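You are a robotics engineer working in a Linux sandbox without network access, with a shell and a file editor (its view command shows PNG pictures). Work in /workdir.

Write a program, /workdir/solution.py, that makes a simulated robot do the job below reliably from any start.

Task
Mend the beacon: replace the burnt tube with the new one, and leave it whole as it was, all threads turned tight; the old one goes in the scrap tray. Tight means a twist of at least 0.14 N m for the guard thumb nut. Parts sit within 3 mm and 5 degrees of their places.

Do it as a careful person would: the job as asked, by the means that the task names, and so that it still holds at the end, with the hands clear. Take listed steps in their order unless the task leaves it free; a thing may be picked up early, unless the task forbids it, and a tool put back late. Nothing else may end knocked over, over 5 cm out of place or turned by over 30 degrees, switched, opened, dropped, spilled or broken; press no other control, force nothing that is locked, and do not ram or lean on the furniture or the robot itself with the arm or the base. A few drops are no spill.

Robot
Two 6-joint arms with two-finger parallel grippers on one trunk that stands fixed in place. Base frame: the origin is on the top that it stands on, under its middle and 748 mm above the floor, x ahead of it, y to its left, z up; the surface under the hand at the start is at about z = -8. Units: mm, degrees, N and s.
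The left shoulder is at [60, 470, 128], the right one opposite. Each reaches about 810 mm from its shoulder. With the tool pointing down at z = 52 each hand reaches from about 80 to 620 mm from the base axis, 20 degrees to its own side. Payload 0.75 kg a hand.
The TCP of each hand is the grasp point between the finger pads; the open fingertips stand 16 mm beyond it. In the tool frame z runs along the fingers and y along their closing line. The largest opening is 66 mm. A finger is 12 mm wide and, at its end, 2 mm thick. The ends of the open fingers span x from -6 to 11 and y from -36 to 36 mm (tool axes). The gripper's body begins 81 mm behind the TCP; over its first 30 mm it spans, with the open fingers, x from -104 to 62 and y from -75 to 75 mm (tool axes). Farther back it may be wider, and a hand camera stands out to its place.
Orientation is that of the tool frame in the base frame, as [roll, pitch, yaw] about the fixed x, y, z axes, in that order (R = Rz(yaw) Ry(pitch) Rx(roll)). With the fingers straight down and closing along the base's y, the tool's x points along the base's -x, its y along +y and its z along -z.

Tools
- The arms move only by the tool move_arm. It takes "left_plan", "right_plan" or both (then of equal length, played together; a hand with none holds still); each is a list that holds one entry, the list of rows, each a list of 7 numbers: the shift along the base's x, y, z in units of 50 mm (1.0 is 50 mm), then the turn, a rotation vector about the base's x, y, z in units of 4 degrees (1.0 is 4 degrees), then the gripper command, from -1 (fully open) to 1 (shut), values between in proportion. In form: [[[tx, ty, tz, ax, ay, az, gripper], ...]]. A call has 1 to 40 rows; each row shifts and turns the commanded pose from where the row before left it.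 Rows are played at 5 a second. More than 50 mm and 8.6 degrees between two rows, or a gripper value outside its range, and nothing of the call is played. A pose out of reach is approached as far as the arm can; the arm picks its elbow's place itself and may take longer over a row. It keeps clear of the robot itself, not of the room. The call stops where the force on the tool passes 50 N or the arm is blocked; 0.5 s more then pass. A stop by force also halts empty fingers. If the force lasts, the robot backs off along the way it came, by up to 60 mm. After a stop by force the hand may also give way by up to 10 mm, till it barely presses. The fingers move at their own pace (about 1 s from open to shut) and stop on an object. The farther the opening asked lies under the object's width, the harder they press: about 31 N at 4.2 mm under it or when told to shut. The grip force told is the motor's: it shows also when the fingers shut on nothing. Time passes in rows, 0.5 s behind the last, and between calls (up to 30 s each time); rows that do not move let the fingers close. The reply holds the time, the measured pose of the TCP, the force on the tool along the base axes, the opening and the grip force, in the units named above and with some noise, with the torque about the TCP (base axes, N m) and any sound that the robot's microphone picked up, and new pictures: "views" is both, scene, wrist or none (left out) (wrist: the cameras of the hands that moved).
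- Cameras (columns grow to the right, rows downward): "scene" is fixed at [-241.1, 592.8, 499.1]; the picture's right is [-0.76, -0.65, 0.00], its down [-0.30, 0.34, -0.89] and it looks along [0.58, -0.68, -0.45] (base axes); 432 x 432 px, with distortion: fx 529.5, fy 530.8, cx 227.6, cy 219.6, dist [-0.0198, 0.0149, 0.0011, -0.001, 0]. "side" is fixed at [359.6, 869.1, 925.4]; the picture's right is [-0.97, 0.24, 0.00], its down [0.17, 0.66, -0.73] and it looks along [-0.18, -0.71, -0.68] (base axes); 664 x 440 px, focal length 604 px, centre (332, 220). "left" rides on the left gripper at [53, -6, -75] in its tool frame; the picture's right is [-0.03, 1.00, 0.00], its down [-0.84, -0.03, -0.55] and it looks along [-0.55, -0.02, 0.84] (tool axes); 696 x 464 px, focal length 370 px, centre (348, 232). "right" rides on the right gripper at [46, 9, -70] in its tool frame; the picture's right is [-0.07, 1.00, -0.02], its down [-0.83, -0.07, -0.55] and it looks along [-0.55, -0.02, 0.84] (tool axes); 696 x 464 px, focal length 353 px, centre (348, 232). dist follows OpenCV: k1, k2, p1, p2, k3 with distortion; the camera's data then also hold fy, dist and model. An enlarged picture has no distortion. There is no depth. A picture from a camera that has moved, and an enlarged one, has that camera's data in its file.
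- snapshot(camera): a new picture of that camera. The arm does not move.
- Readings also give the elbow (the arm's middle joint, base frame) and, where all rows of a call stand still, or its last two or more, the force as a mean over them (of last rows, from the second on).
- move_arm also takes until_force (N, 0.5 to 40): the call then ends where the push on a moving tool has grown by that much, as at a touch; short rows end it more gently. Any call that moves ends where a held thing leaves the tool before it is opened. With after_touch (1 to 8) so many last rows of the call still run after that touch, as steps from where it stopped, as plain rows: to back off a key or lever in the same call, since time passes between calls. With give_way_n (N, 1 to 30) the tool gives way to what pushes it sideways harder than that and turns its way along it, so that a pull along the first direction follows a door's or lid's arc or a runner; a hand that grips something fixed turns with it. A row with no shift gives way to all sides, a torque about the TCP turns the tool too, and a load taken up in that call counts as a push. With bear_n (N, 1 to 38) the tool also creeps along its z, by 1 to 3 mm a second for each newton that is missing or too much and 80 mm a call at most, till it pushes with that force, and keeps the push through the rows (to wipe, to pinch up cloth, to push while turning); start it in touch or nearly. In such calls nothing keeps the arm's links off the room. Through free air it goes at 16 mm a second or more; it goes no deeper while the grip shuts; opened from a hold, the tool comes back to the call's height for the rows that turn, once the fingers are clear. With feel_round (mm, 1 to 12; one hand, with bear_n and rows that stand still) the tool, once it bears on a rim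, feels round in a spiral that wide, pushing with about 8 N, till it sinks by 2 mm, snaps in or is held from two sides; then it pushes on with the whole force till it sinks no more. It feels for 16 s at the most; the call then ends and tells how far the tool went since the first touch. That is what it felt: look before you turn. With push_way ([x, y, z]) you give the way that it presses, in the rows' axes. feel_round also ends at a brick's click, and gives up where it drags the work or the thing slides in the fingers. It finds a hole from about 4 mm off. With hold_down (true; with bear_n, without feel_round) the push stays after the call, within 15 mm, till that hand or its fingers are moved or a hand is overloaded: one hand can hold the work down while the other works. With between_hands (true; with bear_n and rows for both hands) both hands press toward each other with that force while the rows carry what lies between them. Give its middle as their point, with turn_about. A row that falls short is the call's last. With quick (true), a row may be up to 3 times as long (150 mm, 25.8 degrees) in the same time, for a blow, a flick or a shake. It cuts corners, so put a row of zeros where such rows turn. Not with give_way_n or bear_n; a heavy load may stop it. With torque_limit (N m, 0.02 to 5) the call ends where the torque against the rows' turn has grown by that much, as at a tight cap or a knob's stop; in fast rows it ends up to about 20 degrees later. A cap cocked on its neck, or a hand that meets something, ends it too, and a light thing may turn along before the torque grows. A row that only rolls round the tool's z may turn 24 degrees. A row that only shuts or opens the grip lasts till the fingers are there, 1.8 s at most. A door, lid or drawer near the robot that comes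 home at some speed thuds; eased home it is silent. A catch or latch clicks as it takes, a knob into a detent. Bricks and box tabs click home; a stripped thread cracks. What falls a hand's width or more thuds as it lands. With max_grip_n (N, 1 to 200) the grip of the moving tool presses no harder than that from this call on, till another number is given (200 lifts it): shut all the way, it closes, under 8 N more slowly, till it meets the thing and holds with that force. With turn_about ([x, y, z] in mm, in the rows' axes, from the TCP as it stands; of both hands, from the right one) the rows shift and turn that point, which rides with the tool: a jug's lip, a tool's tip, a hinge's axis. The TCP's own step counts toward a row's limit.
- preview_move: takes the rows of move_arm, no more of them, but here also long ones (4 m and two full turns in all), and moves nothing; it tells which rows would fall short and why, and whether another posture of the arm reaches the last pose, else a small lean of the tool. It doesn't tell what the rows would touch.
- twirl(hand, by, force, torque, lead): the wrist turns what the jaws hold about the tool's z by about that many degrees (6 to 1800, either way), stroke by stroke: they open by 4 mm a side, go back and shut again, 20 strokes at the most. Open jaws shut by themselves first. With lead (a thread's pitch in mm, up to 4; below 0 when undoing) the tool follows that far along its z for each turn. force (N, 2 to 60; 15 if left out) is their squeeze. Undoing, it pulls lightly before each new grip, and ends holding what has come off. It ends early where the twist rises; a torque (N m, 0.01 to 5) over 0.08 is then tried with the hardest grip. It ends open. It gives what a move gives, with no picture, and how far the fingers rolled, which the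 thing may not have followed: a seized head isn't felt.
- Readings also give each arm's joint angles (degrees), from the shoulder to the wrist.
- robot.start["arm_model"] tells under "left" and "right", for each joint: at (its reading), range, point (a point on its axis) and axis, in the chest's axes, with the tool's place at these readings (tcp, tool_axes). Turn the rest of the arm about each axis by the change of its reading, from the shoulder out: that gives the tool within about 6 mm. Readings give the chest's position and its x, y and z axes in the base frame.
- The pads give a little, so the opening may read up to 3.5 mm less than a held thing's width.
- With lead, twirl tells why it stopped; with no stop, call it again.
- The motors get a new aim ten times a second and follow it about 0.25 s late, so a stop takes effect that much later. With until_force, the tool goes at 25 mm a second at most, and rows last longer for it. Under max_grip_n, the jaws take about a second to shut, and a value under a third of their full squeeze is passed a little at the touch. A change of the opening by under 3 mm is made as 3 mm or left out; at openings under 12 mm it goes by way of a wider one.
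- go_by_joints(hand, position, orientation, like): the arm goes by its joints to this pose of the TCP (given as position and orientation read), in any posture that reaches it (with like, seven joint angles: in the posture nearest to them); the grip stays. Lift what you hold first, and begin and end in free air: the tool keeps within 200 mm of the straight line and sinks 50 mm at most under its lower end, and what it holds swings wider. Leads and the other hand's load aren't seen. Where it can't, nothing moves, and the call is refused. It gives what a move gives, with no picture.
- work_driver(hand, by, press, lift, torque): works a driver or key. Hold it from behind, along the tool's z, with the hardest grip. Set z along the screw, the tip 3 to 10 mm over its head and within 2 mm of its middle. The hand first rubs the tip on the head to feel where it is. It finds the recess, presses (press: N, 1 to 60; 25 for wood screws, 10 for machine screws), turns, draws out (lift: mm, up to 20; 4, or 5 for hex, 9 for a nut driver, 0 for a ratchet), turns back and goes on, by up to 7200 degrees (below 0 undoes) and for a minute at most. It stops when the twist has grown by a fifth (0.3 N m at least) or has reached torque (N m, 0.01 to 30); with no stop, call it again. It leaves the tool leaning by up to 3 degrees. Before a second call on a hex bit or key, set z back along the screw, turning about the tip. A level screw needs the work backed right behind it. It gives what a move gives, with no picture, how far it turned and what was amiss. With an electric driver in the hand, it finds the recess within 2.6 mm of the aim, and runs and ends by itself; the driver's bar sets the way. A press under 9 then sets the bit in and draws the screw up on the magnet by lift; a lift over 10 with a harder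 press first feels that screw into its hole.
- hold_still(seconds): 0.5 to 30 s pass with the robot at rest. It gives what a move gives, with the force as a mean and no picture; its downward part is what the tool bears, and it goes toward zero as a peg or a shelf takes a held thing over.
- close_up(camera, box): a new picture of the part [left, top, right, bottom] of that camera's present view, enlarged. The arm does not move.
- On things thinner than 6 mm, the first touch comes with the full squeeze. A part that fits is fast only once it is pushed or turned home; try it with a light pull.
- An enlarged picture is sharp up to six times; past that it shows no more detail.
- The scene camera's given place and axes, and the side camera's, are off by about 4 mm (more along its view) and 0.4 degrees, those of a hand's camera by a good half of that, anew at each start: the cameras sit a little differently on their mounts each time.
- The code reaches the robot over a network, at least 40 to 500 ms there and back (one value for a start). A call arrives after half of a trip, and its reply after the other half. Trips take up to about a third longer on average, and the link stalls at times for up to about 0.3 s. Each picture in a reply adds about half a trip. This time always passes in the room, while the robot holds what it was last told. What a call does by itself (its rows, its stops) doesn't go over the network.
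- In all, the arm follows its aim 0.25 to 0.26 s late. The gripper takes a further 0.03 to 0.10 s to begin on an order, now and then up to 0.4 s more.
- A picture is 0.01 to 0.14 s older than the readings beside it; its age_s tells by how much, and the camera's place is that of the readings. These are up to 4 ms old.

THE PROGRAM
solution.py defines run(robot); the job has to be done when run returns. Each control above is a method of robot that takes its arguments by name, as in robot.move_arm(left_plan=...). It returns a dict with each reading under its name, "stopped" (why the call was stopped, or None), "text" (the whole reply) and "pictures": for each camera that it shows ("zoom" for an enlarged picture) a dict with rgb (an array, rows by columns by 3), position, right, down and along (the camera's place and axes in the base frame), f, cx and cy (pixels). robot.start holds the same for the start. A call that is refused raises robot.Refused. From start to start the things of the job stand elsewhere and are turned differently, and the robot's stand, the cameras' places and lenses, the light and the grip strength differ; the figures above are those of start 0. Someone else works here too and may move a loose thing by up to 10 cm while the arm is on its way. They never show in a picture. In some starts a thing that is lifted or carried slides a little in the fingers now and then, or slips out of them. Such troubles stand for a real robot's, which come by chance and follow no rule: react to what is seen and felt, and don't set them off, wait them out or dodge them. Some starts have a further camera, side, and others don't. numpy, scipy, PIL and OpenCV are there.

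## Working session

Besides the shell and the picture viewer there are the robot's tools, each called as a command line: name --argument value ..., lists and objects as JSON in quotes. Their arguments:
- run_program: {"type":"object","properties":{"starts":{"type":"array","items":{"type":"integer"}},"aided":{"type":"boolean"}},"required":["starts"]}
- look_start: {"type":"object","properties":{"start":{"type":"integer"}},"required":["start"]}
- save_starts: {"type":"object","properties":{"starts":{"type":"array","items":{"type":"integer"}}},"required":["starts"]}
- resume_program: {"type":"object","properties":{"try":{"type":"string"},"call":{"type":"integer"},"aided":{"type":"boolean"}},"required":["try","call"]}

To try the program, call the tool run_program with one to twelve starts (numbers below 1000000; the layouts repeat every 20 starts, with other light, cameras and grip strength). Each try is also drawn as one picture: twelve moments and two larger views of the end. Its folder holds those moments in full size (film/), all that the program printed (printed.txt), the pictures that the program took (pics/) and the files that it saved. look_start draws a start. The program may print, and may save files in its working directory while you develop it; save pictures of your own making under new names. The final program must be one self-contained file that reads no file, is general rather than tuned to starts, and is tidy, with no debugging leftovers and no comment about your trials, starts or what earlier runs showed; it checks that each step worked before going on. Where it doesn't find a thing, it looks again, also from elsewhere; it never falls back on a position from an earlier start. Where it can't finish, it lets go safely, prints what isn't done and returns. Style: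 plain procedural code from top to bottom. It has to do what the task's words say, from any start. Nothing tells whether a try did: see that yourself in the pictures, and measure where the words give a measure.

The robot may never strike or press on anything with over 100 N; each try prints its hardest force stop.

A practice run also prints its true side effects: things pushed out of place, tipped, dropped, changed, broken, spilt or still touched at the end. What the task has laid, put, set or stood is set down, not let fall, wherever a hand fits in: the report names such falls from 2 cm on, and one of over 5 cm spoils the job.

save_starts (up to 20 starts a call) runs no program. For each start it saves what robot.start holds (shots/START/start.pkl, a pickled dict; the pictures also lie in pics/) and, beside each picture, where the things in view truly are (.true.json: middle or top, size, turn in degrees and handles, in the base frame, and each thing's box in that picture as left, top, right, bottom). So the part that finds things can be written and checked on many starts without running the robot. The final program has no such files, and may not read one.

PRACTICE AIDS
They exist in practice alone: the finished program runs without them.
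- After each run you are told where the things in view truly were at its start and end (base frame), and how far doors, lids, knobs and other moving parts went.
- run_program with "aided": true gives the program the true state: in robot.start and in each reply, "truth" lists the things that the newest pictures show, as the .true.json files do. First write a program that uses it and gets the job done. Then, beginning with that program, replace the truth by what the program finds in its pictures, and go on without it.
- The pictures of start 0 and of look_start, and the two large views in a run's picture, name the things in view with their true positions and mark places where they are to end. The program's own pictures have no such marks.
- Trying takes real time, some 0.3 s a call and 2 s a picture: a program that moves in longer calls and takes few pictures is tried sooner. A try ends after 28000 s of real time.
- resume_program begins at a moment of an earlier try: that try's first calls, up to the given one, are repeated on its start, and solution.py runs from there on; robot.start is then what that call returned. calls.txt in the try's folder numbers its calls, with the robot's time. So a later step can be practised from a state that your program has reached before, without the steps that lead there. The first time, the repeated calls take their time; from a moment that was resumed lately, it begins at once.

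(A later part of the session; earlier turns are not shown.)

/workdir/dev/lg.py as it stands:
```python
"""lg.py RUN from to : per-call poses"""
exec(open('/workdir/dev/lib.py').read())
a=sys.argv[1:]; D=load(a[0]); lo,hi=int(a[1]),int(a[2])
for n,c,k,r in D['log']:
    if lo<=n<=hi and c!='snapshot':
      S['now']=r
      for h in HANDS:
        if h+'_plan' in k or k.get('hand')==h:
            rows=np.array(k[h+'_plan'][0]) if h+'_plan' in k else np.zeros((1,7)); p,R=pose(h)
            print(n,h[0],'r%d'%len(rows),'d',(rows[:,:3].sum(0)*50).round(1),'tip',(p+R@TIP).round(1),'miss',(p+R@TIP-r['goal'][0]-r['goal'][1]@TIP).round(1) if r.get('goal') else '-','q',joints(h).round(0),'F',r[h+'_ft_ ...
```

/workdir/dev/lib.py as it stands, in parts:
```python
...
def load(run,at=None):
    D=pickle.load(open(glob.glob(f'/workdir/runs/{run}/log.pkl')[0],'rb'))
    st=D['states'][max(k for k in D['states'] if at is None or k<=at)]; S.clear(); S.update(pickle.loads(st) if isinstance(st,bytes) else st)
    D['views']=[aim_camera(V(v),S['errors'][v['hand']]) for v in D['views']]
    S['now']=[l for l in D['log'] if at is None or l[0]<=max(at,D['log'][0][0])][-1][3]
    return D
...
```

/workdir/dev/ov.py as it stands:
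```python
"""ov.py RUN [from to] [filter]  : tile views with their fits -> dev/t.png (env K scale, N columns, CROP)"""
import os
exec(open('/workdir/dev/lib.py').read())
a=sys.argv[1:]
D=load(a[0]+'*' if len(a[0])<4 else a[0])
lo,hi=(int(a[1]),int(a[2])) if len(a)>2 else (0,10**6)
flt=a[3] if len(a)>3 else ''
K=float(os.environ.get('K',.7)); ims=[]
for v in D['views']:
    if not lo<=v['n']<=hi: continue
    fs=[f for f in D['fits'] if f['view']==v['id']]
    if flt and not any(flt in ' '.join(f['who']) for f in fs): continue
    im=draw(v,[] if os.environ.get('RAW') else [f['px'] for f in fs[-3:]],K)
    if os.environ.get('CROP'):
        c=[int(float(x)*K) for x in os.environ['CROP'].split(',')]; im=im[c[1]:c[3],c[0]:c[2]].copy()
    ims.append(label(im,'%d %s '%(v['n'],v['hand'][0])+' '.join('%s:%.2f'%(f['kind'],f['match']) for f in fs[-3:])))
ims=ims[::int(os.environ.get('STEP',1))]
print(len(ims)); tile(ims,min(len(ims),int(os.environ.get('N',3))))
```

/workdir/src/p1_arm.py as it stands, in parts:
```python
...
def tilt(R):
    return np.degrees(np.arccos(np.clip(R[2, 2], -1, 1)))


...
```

View /workdir/dev/t.png

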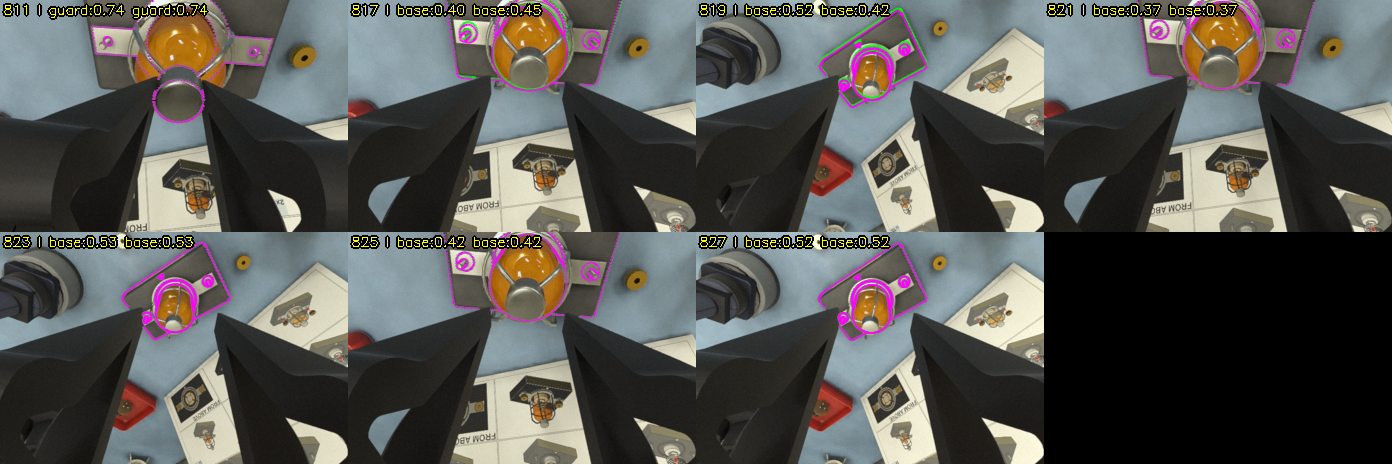

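```bash
cd /workdir && cat > dev/ms.py <<'E'
"""ms.py RUNPREFIX: match statistics per caller and kind"""
exec(open('/workdir/dev/lib.py').read())
import collections,os
A=collections.defaultdict(list)
for r in sorted(glob.glob('/workdir/runs/%s_*'%sys.argv[1])):
    D=pickle.load(open(r+'/log.pkl','rb')); best={}
    for f in D['fits']:
        if f['n'] is None or f['n']<53 or f['who'][-1] in('scour','sight_tube','base_stayed'): continue
        st=D['states'].get(f['n'])
        if not st: continue
        k=(f['who'][-1],f['kind'])
        if k[0]=='follow_base': k+=(f['who'][-2],len(st['fitted']),'+'.join(t['kind'] for t in st['held'].values()))
        if k[1]=='tube': k+=(round(tilt(f['R'])/50),)
        best[f['n'],k]=max(best.get((f['n'],k),0),f['match'])
    for (n,k),m in best.items(): A[k].append((round(float(m),2),r.split('start')[1],n))
for k in sorted(A,key=str):
    v=sorted(A[k]); print(*k,'n',len(v),'med',v[len(v)//2][0],'low',' '.join('%.2f(%s:%d)'%x for x in v[:3]))
E
python dev/ms.py 034
```

```text
follow_base base approach_base 0 tube n 10 med 0.85 low 0.79(6:541) 0.80(11:497) 0.80(12:514)
follow_base base approach_base 1  n 24 med 0.86 low 0.69(19:479) 0.75(19:434) 0.78(6:591)
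follow_base base approach_base 1 ring n 10 med 0.83 low 0.79(12:563) 0.79(18:634) 0.81(19:610)
follow_base base approach_base 2  n 22 med 0.75 low 0.63(11:387) 0.65(17:385) 0.65(19:403)
follow_base base approach_base 2 lens n 10 med 0.79 low 0.74(7:643) 0.76(19:662) 0.78(6:667)
follow_base base approach_base 3  n 22 med 0.7 low 0.57(11:355) 0.59(12:366) 0.62(6:342)
follow_base base approach_base 3 dome n 10 med 0.81 low 0.78(11:661) 0.78(12:688) 0.79(9:698)
follow_base base approach_base 4  n 34 med 0.62 low 0.34(7:839) 0.37(19:821) 0.41(11:755)
follow_base base approach_base 4 guard n 10 med 0.72 low 0.55(7:784) 0.63(11:713) 0.68(18:788)
follow_base base approach_base 5  n 18 med 0.6 low 0.47(17:806) 0.53(9:803) 0.54(12:303)
follow_base base approach_base 5 nut n 6 med 0.78 low 0.71(6:834) 0.74(17:821) 0.74(18:852)
follow_base base approach_base 6  n 24 med 0.74 low 0.60(6:872) 0.63(17:844) 0.63(18:876)
follow_base base approach_base 6 nut n 6 med 0.78 low 0.62(9:929) 0.66(6:947) 0.70(17:938)
follow_base base approach_base 7  n 24 med 0.71 low 0.58(6:981) 0.59(18:988) 0.59(9:952)
follow_base base bear_on_base 1  n 14 med 0.79 low 0.56(19:481) 0.66(6:461) 0.69(19:436)
follow_base base find_base 4  n 14 med 0.52 low 0.45(12:786) 0.45(12:790) 0.45(12:796)
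follow_base base grip_burnt_tube 1  n 28 med 0.72 low 0.47(6:478) 0.49(6:476) 0.55(19:496)
follow_base base line_up 0 tube n 11 med 0.82 low 0.77(11:499) 0.78(19:563) 0.80(17:498)
follow_base base line_up 1 ring n 20 med 0.82 low 0.72(11:553) 0.76(19:625) 0.78(12:577)
follow_base base line_up 2 lens n 20 med 0.81 low 0.73(9:648) 0.76(19:664) 0.76(6:669)
follow_base base line_up 3 dome n 23 med 0.82 low 0.75(11:663) 0.77(12:704) 0.78(12:690)
follow_base base line_up 4 guard n 20 med 0.76 low 0.60(11:733) 0.64(6:779) 0.65(12:757)
follow_base base line_up 5 nut n 6 med 0.73 low 0.60(6:836) 0.63(9:820) 0.71(18:854)
follow_base base line_up 6 nut n 6 med 0.66 low 0.47(9:931) 0.58(17:940) 0.58(6:949)
measure_hold dome n 58 med 0.77 low 0.64(19:752) 0.65(19:732) 0.66(19:730)
measure_hold guard n 52 med 0.74 low 0.59(15:365) 0.64(7:829) 0.66(11:749)
measure_hold lens n 52 med 0.89 low 0.73(18:461) 0.75(11:372) 0.79(10:398)
measure_hold nut n 48 med 0.87 low 0.71(9:931) 0.74(6:836) 0.76(7:180)
measure_hold ring n 52 med 0.81 low 0.58(12:605) 0.61(11:573) 0.62(18:666)
measure_hold tube 0 n 45 med 0.77 low 0.37(6:500) 0.68(9:551) 0.69(17:557)
measure_hold tube 1 n 22 med 0.74 low 0.51(7:515) 0.56(7:512) 0.61(9:508)
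measure_hold tube 2 n 25 med 0.83 low 0.46(17:70) 0.47(15:546) 0.69(12:74)
see dome n 22 med 0.91 low 0.85(12:363) 0.85(12:677) 0.86(10:377)
see guard n 22 med 0.76 low 0.62(7:362) 0.68(7:774) 0.70(12:330)
see lens n 23 med 0.74 low 0.54(9:430) 0.60(9:636) 0.61(9:433)
see nut n 36 med 0.82 low 0.65(12:190) 0.68(10:212) 0.72(11:199)
see ring n 22 med 0.85 low 0.73(11:528) 0.73(18:625) 0.75(11:418)
see tube 0 n 60 med 0.82 low 0.59(12:502) 0.63(19:547) 0.65(10:114)
see tube 1 n 1 med 0.3 low 0.30(10:524)
see tube 2 n 51 med 0.7 low 0.00(18:89) 0.06(18:81) 0.22(15:61)
sight_nut base n 540 med 0.76 low 0.00(11:123) 0.00(11:136) 0.00(11:143)
sight_nut nut n 540 med 0.78 low 0.64(7:98) 0.64(7:124) 0.65(7:112)
sight_on_beacon dome n 22 med 0.9 low 0.81(19:758) 0.83(12:725) 0.83(9:734)
sight_on_beacon guard n 18 med 0.72 low 0.65(7:331) 0.66(13:822) 0.68(11:290)
sight_on_beacon lens n 22 med 0.94 low 0.80(11:355) 0.80(11:643) 0.86(18:724)
sight_on_beacon nut n 48 med 0.85 low 0.61(6:872) 0.63(13:861) 0.65(6:870)
sight_on_beacon ring n 22 med 0.77 low 0.69(18:476) 0.72(15:455) 0.72(9:436)
sight_on_beacon tube 0 n 10 med 0.89 low 0.84(17:563) 0.84(8:515) 0.85(11:524)
```

```bash
cd /workdir && for s in 10 15; do echo == $s; sed -n '/MARK scrap_tube/,$p' runs/034_start$s/say.txt | cut -c1-150; done; echo; for s in 6 7 8 9 10 11 12 13 15 17 18 19; do echo $s: $(grep 'find(\|find_base\|False\|left the tool' runs/034_start$s/say.txt | grep -v 'wrench(.* -1)' | sed 's/ [0-9]*s\] */:/; s/\[//; s/(.*tilt/ /; s/(.*left the tool.*/ LEFT/; s/(.*-> False/-F/; s/ m .*//; s/! *stopped in row [0-9]*//; s/(.*None//' ); done
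```

```text
== 10
[448 754s] MARK scrap_tube()
[448 754s] MARK pull_tube()
[482 802s]   ! pop  [-0.67, 0.05]
[487 816s]   pull_tube() -> True
[507 851s]   ! thud, thud  [-0.03, -0.02]
[570 1012s] MARK end
== 15
[486 856s] MARK scrap_tube()
[486 856s] MARK pull_tube()
[527 905s]   ! pop  [0.19, -0.08]
[533 917s]   pull_tube() -> True
[559 966s] MARK end

6: 55:find 102.3 85:find 0.0 223: LEFT 452:pull_tube-F 521:find 0.1 1022: LEFT
7: 54:find 102.3 84:find 0.1 232: LEFT 250: LEFT 261: LEFT 268: LEFT 274: LEFT 531:find 0.1 724:sink-F 737:sink-F 837:find_base 841:find_base 845:find_base
8: 54:find 102.0 84:find 0.1 113: LEFT 208: LEFT 236: LEFT 465:find 0.1 654:sink-F
9: 55:find 102.3 82:find 102.4 109:find 0.0 141: LEFT 151: LEFT 168: LEFT 433:find 0.1 527:find 0.1 894:wrench-F 982: LEFT 1015:wrench-F 1023:wrench-F
10: 54:find 102.5 83:find 102.2 114:find 0.0 151: LEFT 179: LEFT 255: LEFT
11: 54:find 103.0 80:find 102.5 110:find 0.1 480:find 0.1 757:find_base 761:find_base 765:find_base
12: 60:find 103.0 93:find 0.1 123: LEFT 135: LEFT 218: LEFT 227: LEFT 244: LEFT 488:find 0.2 786:find_base 792:find_base 798:find_base
13: 54:find 102.4 85:find 102.8 113:find 0.1 150: LEFT 157: LEFT 171: LEFT 268: LEFT 280: LEFT 532:find 0.1 881: LEFT 1036:wrench-F 1045:wrench-F
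15: 104:find 103.1 139:find 0.0 181: LEFT 197: LEFT 220: LEFT
17: 54:find 103.0 89:find 0.1 139: LEFT 476:find 0.2 520:sink-F 884: LEFT
18: 54:find 102.5 122:find 102.9 153:find 0.1 183: LEFT 192: LEFT 207: LEFT 222: LEFT 319: LEFT 570:find 0.2 890: LEFT 916: LEFT
19: 54:find 102.9 82:find 102.7 109:find 0.1 255: LEFT 476:pull_tube-F 537:find 0.2 819:find_base 823:find_base 827:find_base
```

```bash
cd /workdir && python dev/lg.py 034_start10 452 520 | sed 's/ d \[[^]]*\]//; s/miss.* q / q /' | cut -c1-150; K=0.5 N=4 python dev/ov.py 034_start10 450 524
```

```text
453 l r3 tip [276.3  96.5  65.5]  q [-70.  15. 123.  95.  25.  63.] F [-1.3, -0.9, 2.4] T 0.04 w 63.7 0.0  
455 l r1 tip [278.2  96.9  61.5]  q [-70.  16. 123.  98.  25.  59.] F [-0.6, -1.4, 2.6] T -0.05 w 63.7 0.0  
456 l r1 tip [279.1  96.4  56.2]  q [-70.  17. 123. 100.  26.  56.] F [-0.5, -0.8, 2.1] T -0.1 w 63.7 0.1  
457 l r1 tip [278.8  97.2  51. ]  q [-70.  18. 123. 101.  26.  56.] F [0.9, 0.1, 2.5] T -0.03 w 63.7 0.1  
458 l r1 tip [277.   97.4  45.4]  q [-70.  19. 124. 103.  26.  53.] F [1.5, -0.2, 2.3] T -0.06 w 63.7 0.0  
459 l r1 tip [279.7  97.5  44.5]  q [-70.  19. 124. 107.  28.  49.] F [0.8, -0.3, 5.8] T -0.06 w 63.7 0.0  
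460 l r1 tip [277.9  95.9  42.8]  q [-70.  19. 124. 107.  27.  49.] F [-5.4, 10.1, 12.2] T -0.31 w 62.9 0.1  
461 l r1 tip [277.7  95.8  42.5]  q [-70.  19. 124. 107.  27.  48.] F [-11.2, 18.4, 20.8] T -0.52 w 62.4 0.1  
462 l r1 tip [277.8  95.9  42.6]  q [-70.  19. 124. 107.  27.  48.] F [-11.6, 21.0, 21.1] T -0.73 w 62.6 0.1  
463 l r3 tip [277.3  96.   42.7]  q [-69.  19. 124. 105.  25.  52.] F [4.5, -7.3, 9.4] T -0.2 w 63.0 0.0  
464 l r4 tip [277.4  95.9  42.9]  q [-69.  19. 124. 105.  25.  51.] F [10.4, -13.5, 17.0] T -0.39 w 63.0 0.1  
465 l r4 tip [277.5  95.9  43. ]  q [-69.  19. 123. 104.  24.  52.] F [13.2, -17.9, 27.5] T -0.49 w 63.0 0.1  
466 r r2 tip [ 302.4 -329.   318. ]  q [ 30.   1.  70.   0. 107.  29.] F [-0.2, -0.1, 0.5] T 0.03 w 38.0 0.0  
467 r r32 tip [337.3  29.4 189.8]  q [46. 61. 15. 44. 99. 96.] F [-8.5, -9.7, -3.6] T -0.02 w 38.0 0.0  
468 r r5 tip [337.8  42.8 140.6]  q [47. 64. 19. 43. 95. 91.] F [-7.6, -4.0, 5.7] T -0.48 w 38.0 0.0  
469 r r4 tip [308.3  73.1  74. ]  q [51. 65. 31. 43. 83. 87.] F [0.2, 2.9, 5.3] T -0.21 w 38.0 0.0  
470 r r1 tip [301.3  74.   63.1]  q [52. 65. 33. 43. 81. 86.] F [8.2, 11.4, 1.9] T -0.04 w 38.0 0.0  
471 r r2 tip [301.4  72.5  70.2]  q [52. 64. 33. 43. 82. 87.] F [-0.6, -0.8, -4.6] T 0.03 w 38.0 0.2  
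473 r r2 tip [289.2  89.3  61.4]  q [54. 65. 33. 43. 78. 87.] F [-0.1, 2.6, 2.2] T 0.05 w 38.0 0.0  
475 r r1 tip [288.9  88.2  54. ]  q [54. 65. 34. 43. 78. 87.] F [-2.9, -3.8, 1.5] T -0.01 w 38.0 0.1  
476 r r1 tip [285.7  91.7  53.7]  q [54. 65. 34. 44. 78. 86.] F [-0.3, -0.7, 2.2] T 0.02 w 38.0 0.1  
477 r r1 tip [283.2  92.1  50.3]  q [54. 66. 34. 44. 78. 86.] F [-1.6, -2.0, 1.9] T -0.11 w 38.0 0.1  
478 r r1 tip [281.5  94.2  45.6]  q [54. 66. 34. 45. 77. 86.] F [0.0, -0.9, 1.7] T 0.09 w 38.0 0.1  
479 r r1 tip [278.6  95.6  43. ]  q [55. 66. 34. 44. 77. 86.] F [2.0, 3.9, -1.7] T 0.05 w 38.0 0.1  
480 r r2 tip [279.5  96.1  42.7]  q [55. 66. 34. 43. 77. 87.] F [8.3, 10.1, 0.0] T 0.06 w 22.2 33.6  
481 r r4 tip [279.1  95.5  43. ]  q [55. 66. 34. 43. 77. 87.] F [-12.7, -16.5, -14.4] T 0.0 w 22.2 33.4  
482 r r3 tip [288.5 102.3  66.5]  q [54. 66. 32. 47. 77. 87.] F [-0.5, -0.4, -2.6] T 0.05 w 22.2 33.6  
483 r r2 tip [288.8 102.3  70.1]  q [54. 66. 31. 47. 78. 87.] F [-4.8, -5.7, -0.9] T 0.02 w 22.2 33.0  
484 r r5 tip [353.2  42.5 104.6]  q [46. 67. 20. 42. 92. 88.] F [-11.1, -9.6, -2.0] T -0.02 w 22.2 33.4  
485 l r9 tip [278.2  95.6  43.7]  q [-69.  18. 123. 103.  23.  53.] F [-0.5, 0.0, 0.4] T 0.06 w 63.7 0.1  
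486 l r4 tip [277.9  93.9 117. ]  q [-69.   8. 118.  66.  24.  93.] F [-1.2, -0.9, -3.1] T -0.02 w 63.7 0.0  
487 l r32 tip [328.3 384.7 311.7]  q [-16.   0.  72.  -2. 109. -16.] F [-3.6, 1.1, -4.7] T -0.04 w 63.7 0.1  
488 r r5 tip [336.9  19.8 187.2]  q [46. 57. 23. 43. 97. 92.] F [10.4, 10.6, 2.3] T -0.05 w 22.2 33.6  
489 r r16 tip [ 190.3 -217.6  215.1]  q [63. -2. 93.  1. 87. -2.] F [2.3, 4.3, 1.4] T -0.07 w 22.2 33.4  
491 r r9 tip [ 259.3 -211.9  218.4]  q [ 53.   5.  84.   0.  88. -71.] F [-4.6, -3.5, -3.0] T -0.05 w 22.2 33.0  
493 r r16 tip [ 147.3 -153.6  218.5]  q [74.  5. 85.  1. 87. 69.] F [-0.5, -5.9, -3.4] T 0.03 w 22.2 33.0  
495 r r24 tip [ 292.5 -146.3  214.5]  q [  55.   19.   69.    0.   90. -130.] F [-4.6, -4.9, -4.1] T -0.1 w 22.2 32.8  
497 r r1 tip [ 292.6 -146.   223.5]  q [  55.   19.   67.    0.   92. -130.] F [-4.3, -4.7, -4.2] T -0.06 w 22.2 32.7  
498 r r18 tip [-199.8  -88.7  224.8]  q [ 127.   29.   52.   -3.   93. -130.] F [5.8, -6.7, -5.0] T -0.03 w 22.2 33.1  
499 r r8 tip [-195.5  -82.8   43.6]  q [ 126.   35.   79.   -4.   61. -128.] F [-1.3, -0.2, 2.3] T 0.02 w 22.2 32.6  
501 r r1 tip [-196.2  -85.1   34.9]  q [ 126.   36.   80.   -3.   59. -129.] F [-0.5, 1.3, 2.8] T -0.04 w 22.2 33.2  
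502 r r1 tip [-198.4  -84.2   26.5]  q [ 126.   36.   80.   -3.   58. -128.] F [-0.9, 1.0, 1.7] T 0.08 w 22.2 32.8  
503 r r1 tip [-197.9  -85.2   23.5]  q [ 126.   36.   81.   -3.   57. -128.] F [-0.7, -0.4, 1.3] T -0.09 w 22.2 33.1  
504 r r1 tip [-195.6  -84.4   19.9]  q [ 126.   37.   81.   -4.   57. -128.] F [1.4, -0.4, 2.0] T 0.04 w 22.2 32.7  
505 r r1 tip [-197.9  -83.6   17.9]  q [ 126.   37.   81.   -3.   56. -128.] F [-0.3, 2.5, 1.7] T 0.06 w 22.2 33.2  
506 r r2 tip [-197.9  -84.1   17.5]  q [ 126.   37.   81.   -3.   56. -128.] F [3.1, -4.5, -0.9] T -0.03 w 22.2 32.8  
507 r r2 tip [-197.8  -84.2   17.5]  q [ 126.   37.   81.   -3.   56. -128.] F [3.6, -4.8, -0.9] T -0.02 w 38.2 0.0  
508 r r3 tip [-199.2  -83.4   27.5]  q [ 126.   36.   80.   -3.   58. -129.] F [-0.4, -1.0, -3.7] T -0.05 w 38.2 0.1  
509 r r3 tip [-196.4  -85.4   88. ]  q [ 126.   32.   75.   -3.   68. -129.] F [0.5, -1.1, -4.1] T 0.05 w 38.2 0.1  
510 r r2 tip [-196.6  -85.4   88.2]  q [ 126.   32.   75.   -3.   67. -129.] F [0.2, -0.4, -2.9] T 0.06 w 66.0 0.0  
511 r r6 tip [-198.2  -84.1  228.1]  q [ 126.   30.   50.   -3.   94. -130.] F [4.4, -7.0, -4.7] T -0.09 w 66.0 0.1  
512 r r18 tip [-127.6 -179.3  220.9]  q [123.  -2.  92.   1.  71.  -1.] F [-2.7, 5.0, 2.8] T 0.09 w 66.0 0.0  
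513 r r3 tip [-126.6 -178.2  194.6]  q [123.  -1.  97.   0.  66.   0.] F [0.1, 0.7, 2.8] T 0.06 w 66.0 0.0  
515 r r9 tip [ -94.1 -122.5  197.1]  q [114.   5.  90.   3.  68. -71.] F [1.0, -5.3, -2.6] T -0.07 w 66.0 0.1  
517 r r16 tip [-197.1 -184.2  199.9]  q [134.   6.  89.  -2.  68.  70.] F [3.8, -3.3, -2.3] T 0.06 w 66.0 0.1  
519 r r23 tip [ -99.8 -103.6  204.8]  q [ 111.   -1.  100.    8.   49. -136.] F [-2.2, 5.7, 3.0] T -0.06 w 66.0 0.1  
15
```

View /workdir/dev/t.png

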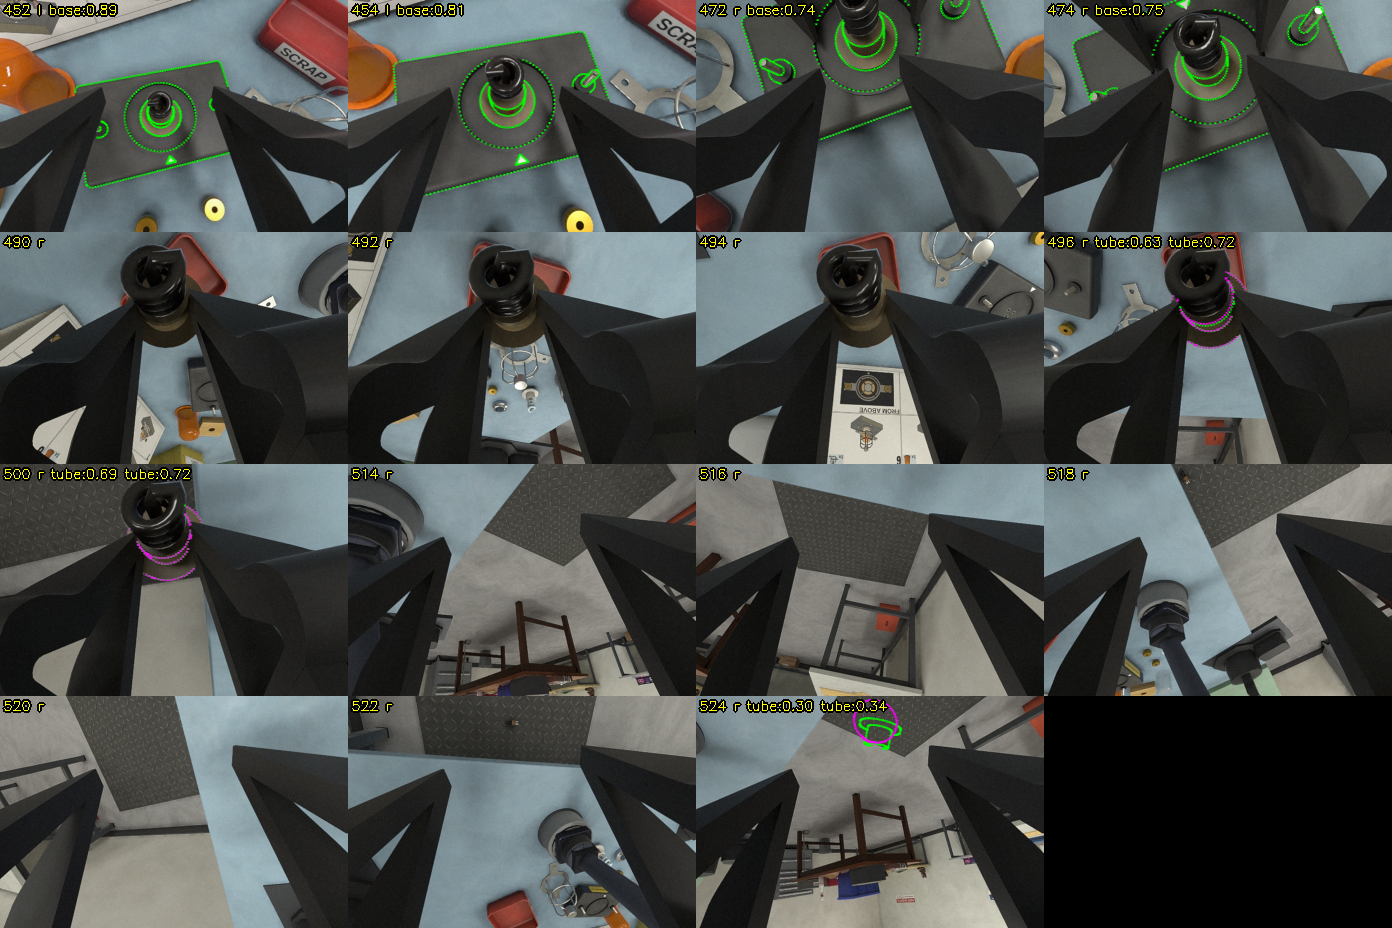

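```bash
cd /workdir && wc src/* && cat src/p1*
```

```text
  317  1670 11660 src/p1_arm.py
  127   743  6074 src/p2_shapes.py
  218  1216  9475 src/p3_vision.py
  230  1372 10720 src/p4_table.py
  491  2828 20954 src/p5_parts.py
  193  1034  7513 src/p6_nuts.py
  271  1546 11887 src/p7_tube.py
   69   295  2552 src/p8_run.py
 1916 10704 80835 total
"""Mend the beacon: take it apart, change the tube and put it together again.

Lengths are in mm, angles in degrees. A pose is a point p and a rotation R.
Things are measured by fitting their outlines to the hand cameras' pictures.
"""
import cv2
import numpy as np
from scipy import ndimage
from scipy.spatial import ConvexHull
from scipy.spatial.transform import Rotation

S = {}  # what is known: readings, calibration, where the things are
HANDS = ("left", "right")
UP = np.array([0.0, 0.0, 1.0])


class Slipped(Exception):
    """A part is not between the fingers any more."""


# ---------------------------------------------------------------- geometry

def norm(v):
    return np.linalg.norm(v, axis=-1)


def unit(v):
    return v / np.maximum(1e-9, norm(v))[..., None]


def turn(vector):
    return cv2.Rodrigues(np.radians(np.array(vector, float)))[0]


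def turn_vector(R):
    return Rotation.from_matrix(R).as_rotvec(degrees=True)


def yawed(angle):
    return turn(UP * angle)


def heading(v):
    return np.degrees(np.arctan2(v[1], v[0]))


def tilt(R):
    return np.degrees(np.arccos(np.clip(R[2, 2], -1, 1)))


def wrap(angle):
    return (angle + 180) % 360 - 180


def leaning(angle, towards):
    """The turn that tips an upright thing's top towards a heading."""
    return turn(yawed(towards)[:, 1] * angle)


def down(yaw, lean=0):
    """Fingers down, the camera towards yaw, the hand leaning to the camera's side."""
    return yawed(yaw) @ turn([0, lean, 0]) @ np.diag([1.0, -1.0, -1.0])


# -------------------------------------------------------------------- arms

SHOULDER = {"left": np.array([60.0, 470, 128]), "right": np.array([60.0, -470, 128])}
UPPER_ARM, FOREARM, WRIST_TO_TCP = 305.9, 300.0, 199.75
JOINT_LOW = {"left": [-150, -20, 26, -130, 20, -167],
             "right": [-150, -3, 26, -130, 20, -167]}  # a wall stands behind the right arm
JOINT_HIGH = [150, 77, 158, 130, 120, 167]
PLAY = np.outer([-1, 1], [0.25, 0.55, 0.38, 0.12, 0.12, 0.25])  # leads that overcome friction
SAG = np.array([0, 2.2, 1.7, 1.7, 1.7, 0]) / 1000  # degrees per mm of lever
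STIFFNESS = np.array([0.75, 4.2, 2.6, 0.2, 0.65, 0.2])  # N m per degree
DROOP = np.array([0, 0, 0, 0.55, 0.2, 0])
TIP = np.array([3.3, 0, 16])  # midway between the fingertips, tool frame


def chain(hand, q):
    """The tool's pose at the joint angles q, with each joint's axis and pivot."""
    waist = yawed(q[0])
    upper = waist @ turn([0, q[1], 0])
    fore = upper @ turn([0, q[2], 0])
    rolled = fore @ yawed(q[3])
    R = rolled @ turn([0, q[4], 0]) @ yawed(q[5])
    elbow = SHOULDER[hand] + upper[:, 2] * UPPER_ARM
    wrist = elbow + fore[:, 2] * FOREARM
    axes = np.array([UP, waist[:, 1], waist[:, 1], fore[:, 2], rolled[:, 1], R[:, 2]])
    pivots = np.array([SHOULDER[hand], SHOULDER[hand], elbow, wrist, wrist, wrist])
    return wrist + R[:, 2] * WRIST_TO_TCP, R, axes, pivots


def solve(hand, p, R):
    """The joint angles that give a pose."""
    w = p - R[:, 2] * WRIST_TO_TCP - SHOULDER[hand]
    cosine = (w @ w - UPPER_ARM ** 2 - FOREARM ** 2) / (2 * UPPER_ARM * FOREARM)
    bend = np.arccos(np.clip(cosine, -1, 1))
    lift = heading([w[2], norm(w[:2])]) - heading(
        [UPPER_ARM + FOREARM * np.cos(bend), FOREARM * np.sin(bend)])
    M = (yawed(heading(w)) @ turn([0, lift + np.degrees(bend), 0])).T @ R
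    return np.array([heading(w), lift, np.degrees(bend), heading(M[:, 2]), tilt(M),
                     heading([-M[2, 0], M[2, 1]])])


def read_pose(hand):
    R = Rotation.from_euler("xyz", S["now"][hand + "_orientation"], degrees=True)
    return np.array(S["now"][hand + "_position"], float), R.as_matrix()


def droop(hand, q):
    """How far the hand's weight bends the wrist beyond what its motors read."""
    _, R, axes, _ = chain(hand, q)
    return DROOP * (axes[:, 1] * R[0, 2] - axes[:, 0] * R[1, 2])


def sag(hand, q):
    """How far the motors have to aim beyond q to bear the arm's weight."""
    p, _, axes, pivots = chain(hand, q)
    return SAG * np.cross(axes, p - pivots)[:, 2]


def corrected(hand, read, errors):
    """The true pose for a read one.

    errors: six joint offsets, the arm's shift, the camera's shift and its turn.
    """
    q = solve(hand, *read)
    p, R = chain(hand, q + errors[:6] + droop(hand, q))[:2]
    return p + errors[6:9], R


def pose(hand):
    return corrected(hand, read_pose(hand), S["errors"][hand])


def joints(hand):
    return solve(hand, *read_pose(hand))


def joints_for(hand, p, R):
    errors = S["errors"][hand]
    q = solve(hand, p - errors[6:9], R) - errors[:6]
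    return q - droop(hand, q)


def overreach(hand, p, R):
    """The vector by which a pose is too far from the shoulder."""
    wrist = p - R[:, 2] * WRIST_TO_TCP - SHOULDER[hand]
    return unit(wrist) * max(0, norm(wrist) - 597)


def strain(hand, p, R):
    """How far a pose lies outside the arm's easy reach; 0 inside it."""
    q = joints_for(hand, p, R)
    arm = np.linspace(SHOULDER[hand], p - R[:, 2] * WRIST_TO_TCP, 25)
    by_mast = max(0, 78 - norm(arm[:, :2] - [-10, 0]).min())
    return abs(q - np.clip(q, JOINT_LOW[hand], JOINT_HIGH)).sum() + norm(overreach(hand, p, R)) + by_mast


def opening(hand):
    return S["now"][hand + "_width"]


def call(control, **arguments):
    reply = getattr(S["robot"], control)(**arguments)
    S["now"] = {**S["now"], **reply}
    S["heard"] += str(reply.get("heard", ""))
    return reply


def row(hand, shift=(0, 0, 0), rotation=(0, 0, 0), width=None):
    width = S["width"][hand] if width is None else width
    return np.r_[np.divide(shift, 50), np.divide(rotation, 4), np.clip(1 - width / 33, -1, 1)].tolist()


def lead_of(hand):
    """How far each motor aims beyond what bears the arm's weight."""
    q = joints(hand)
    return wrap(solve(hand, *S["aim"][hand]) - q - sag(hand, q))


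def aim_with(hand, lead):
    q = joints(hand)
    return chain(hand, q + sag(hand, q) + lead)[:2]


def mend_aim(hand, lead):
    """With nothing in the way a motor leads by no more than its friction; the rest is an error of tracking."""
    bounds = S["play"][hand]
    drift = bounds.mean(0) - np.clip(bounds.mean(0), -0.25, 0.25)
    S["aim"][hand], S["play"][hand] = aim_with(hand, np.clip(lead, *bounds) - drift), bounds - drift


def play(hand, rows, **options):
    """Play rows and keep track of the motors' aim; tell why the rows were stopped, or None."""
    for i in range(0, len(rows), 40):
        reply = call("move_arm", **{hand + "_plan": [rows[i:i + 40]]}, **options)
        p, R = S["aim"][hand]
        for played in np.array(rows[i:i + 40]):
            p, R = p + 50 * played[:3], turn(4 * played[3:6]) @ R
        stopped = reply["stopped"] or "out of reach" * ("out of reach" in reply["text"])
        S["aim"][hand] = p, R
        if stopped:  # the motors now aim at where the arm is
            mend_aim(hand, S["play"][hand].mean(0))
        watch_hold(hand)
        if stopped:
            return stopped
    return None


def grip(hand, width, force=200):
    S["width"][hand] = min(width, 66)
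    play(hand, [row(hand)] * 2, max_grip_n=force)


def plan_rows(hand, goal, step, push=0):
    """Rows that lead straight to the joint angles goal, and the lead against friction at their end.

    push: how much farther the motors are to aim in order to bear on something.
    """
    start, bounds = joints(hand), S["play"][hand]
    first, last = chain(hand, start)[0], chain(hand, goal)[0]
    excess = lead_of(hand)
    pushed = excess - np.clip(excess, *bounds)
    span = max(norm(last - first), norm(chain(hand, goal + push)[0] - chain(hand, start + pushed)[0]))
    count = int(span / step) + 1
    while True:
        rows, (p, R), q, lead = [], S["aim"][hand], start, excess - pushed
        for share in np.arange(1, count + 1) / count:
            next_q = solve(hand, first + (last - first) * share, chain(hand, start + (goal - start) * share)[1])
            q, lead = next_q, np.clip(lead + 12 * (wrap(next_q - q) + push), *bounds)
            aim = chain(hand, q + sag(hand, q) + lead + pushed + (push - pushed) * share)
            rows.append(row(hand, aim[0] - p, turn_vector(aim[1] @ R.T)))
            p, R = aim[:2]
        sizes = np.maximum(norm(np.array(rows)[:, :3]) / 0.98, norm(np.array(rows)[:, 3:6]) / 2.1)
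        if sizes.max() < 1 or count > 200:
            return rows + [row(hand)] * int(sizes[-1] > 0.3), lead
        count = max(count + 1, int(count * np.median(sizes)))


def move(hand, p, R, step=30):
    """One straight move; how it falls short teaches the friction in each joint."""
    goal = joints_for(hand, p - overreach(hand, p, R), R)
    rows, lead = plan_rows(hand, goal, step)
    stopped = play(hand, rows)
    if not stopped:
        used = S["play"][hand] == lead
        learnt = S["play"][hand] + (used + 0.4 * used[::-1]) * wrap(goal - joints(hand))
        low, high = np.clip(learnt, PLAY - PLAY[1] - 0.5, PLAY + PLAY[1] + 0.5)
        S["play"][hand] = np.array([np.minimum(low, high - 0.05), np.maximum(high, low + 0.05)])
    return stopped


def working_point(hand):
    """The point of the tool frame that has to be exact: the fingertips or the foot of their load."""
    return S["held"][hand]["p"] if hand in S["held"] else TIP


def miss(hand, p, R):
    at, now_R = pose(hand)
    return at - p + (now_R - R) @ working_point(hand)


def by_wrist(hand, p, R, most=2, way=UP):
    """The pose, tipped a little so that the wrist alone makes up for a small sideways miss."""
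    (at, now_R), point, wrist = pose(hand), working_point(hand), -UP * WRIST_TO_TCP
    aside = at - p + (now_R - R) @ wrist
    aside -= way * (aside @ way)
    lever = R @ (wrist - point)
    tipped = turn(np.degrees(np.cross(lever, aside * (norm(aside) < most))) / (lever @ lever)) @ R
    return p + (R - tipped) @ point, tipped


def settle(hand, p, R, within=0.6, tries=6):
    """Move until the hand rests sideways within a tolerance of a pose."""
    for _ in range(tries):
        off = miss(hand, p, R)
        level = abs(off[2]) < max(1.5, 2.5 * within)
        if level and norm(off[:2]) < within and norm(turn_vector(R @ pose(hand)[1].T)) < 1.2:
            return
        move(hand, *by_wrist(hand, p + UP * off[2] * level, R))


def lower(hand, p, R, step=5, way=-UP):
    """Creep along a line to p. Tell how far short the hand stayed on meeting something."""
    short, stalls, free = -miss(hand, p, R) @ way, 0, S["play"][hand]
    while short > 0.6 and stalls < 2:
        stride = min(step, short)
        move(hand, *by_wrist(hand, p - way * (short - stride), R, 5, way))
        left = -miss(hand, p, R) @ way
        stalls = stalls + 1 if short - left < 0.25 * stride else 0
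        if short - left > 0.8 * stride:
            free = S["play"][hand]
        short = left
    S["play"][hand] = free
    return short


def press(hand, p, R, force, point=TIP):
    """Keep a pose against something while a point of the tool bears on it with a force."""
    goal = joints_for(hand, p, R)
    at, now_R, axes, pivots = chain(hand, goal)
    push = np.cross(axes, at + now_R @ point - pivots) @ force / 1000 / STIFFNESS
    return play(hand, plan_rows(hand, goal, 6, push)[0] + [row(hand)])


def ease(hand):
    """Take back the push that the motors have built up."""
    (p, R), (slack_p, slack_R) = S["aim"][hand], aim_with(hand, S["play"][hand].mean(0))
    shift, rotation = slack_p - p, turn_vector(slack_R @ R.T)
    count = int(norm(shift) / 10 + norm(rotation) / 5) + 1
    play(hand, [row(hand, shift / count, rotation / count)] * count)


def rise(hand, by, step=30):
    p, R = pose(hand)
    move(hand, p + UP * by, R, step)
```

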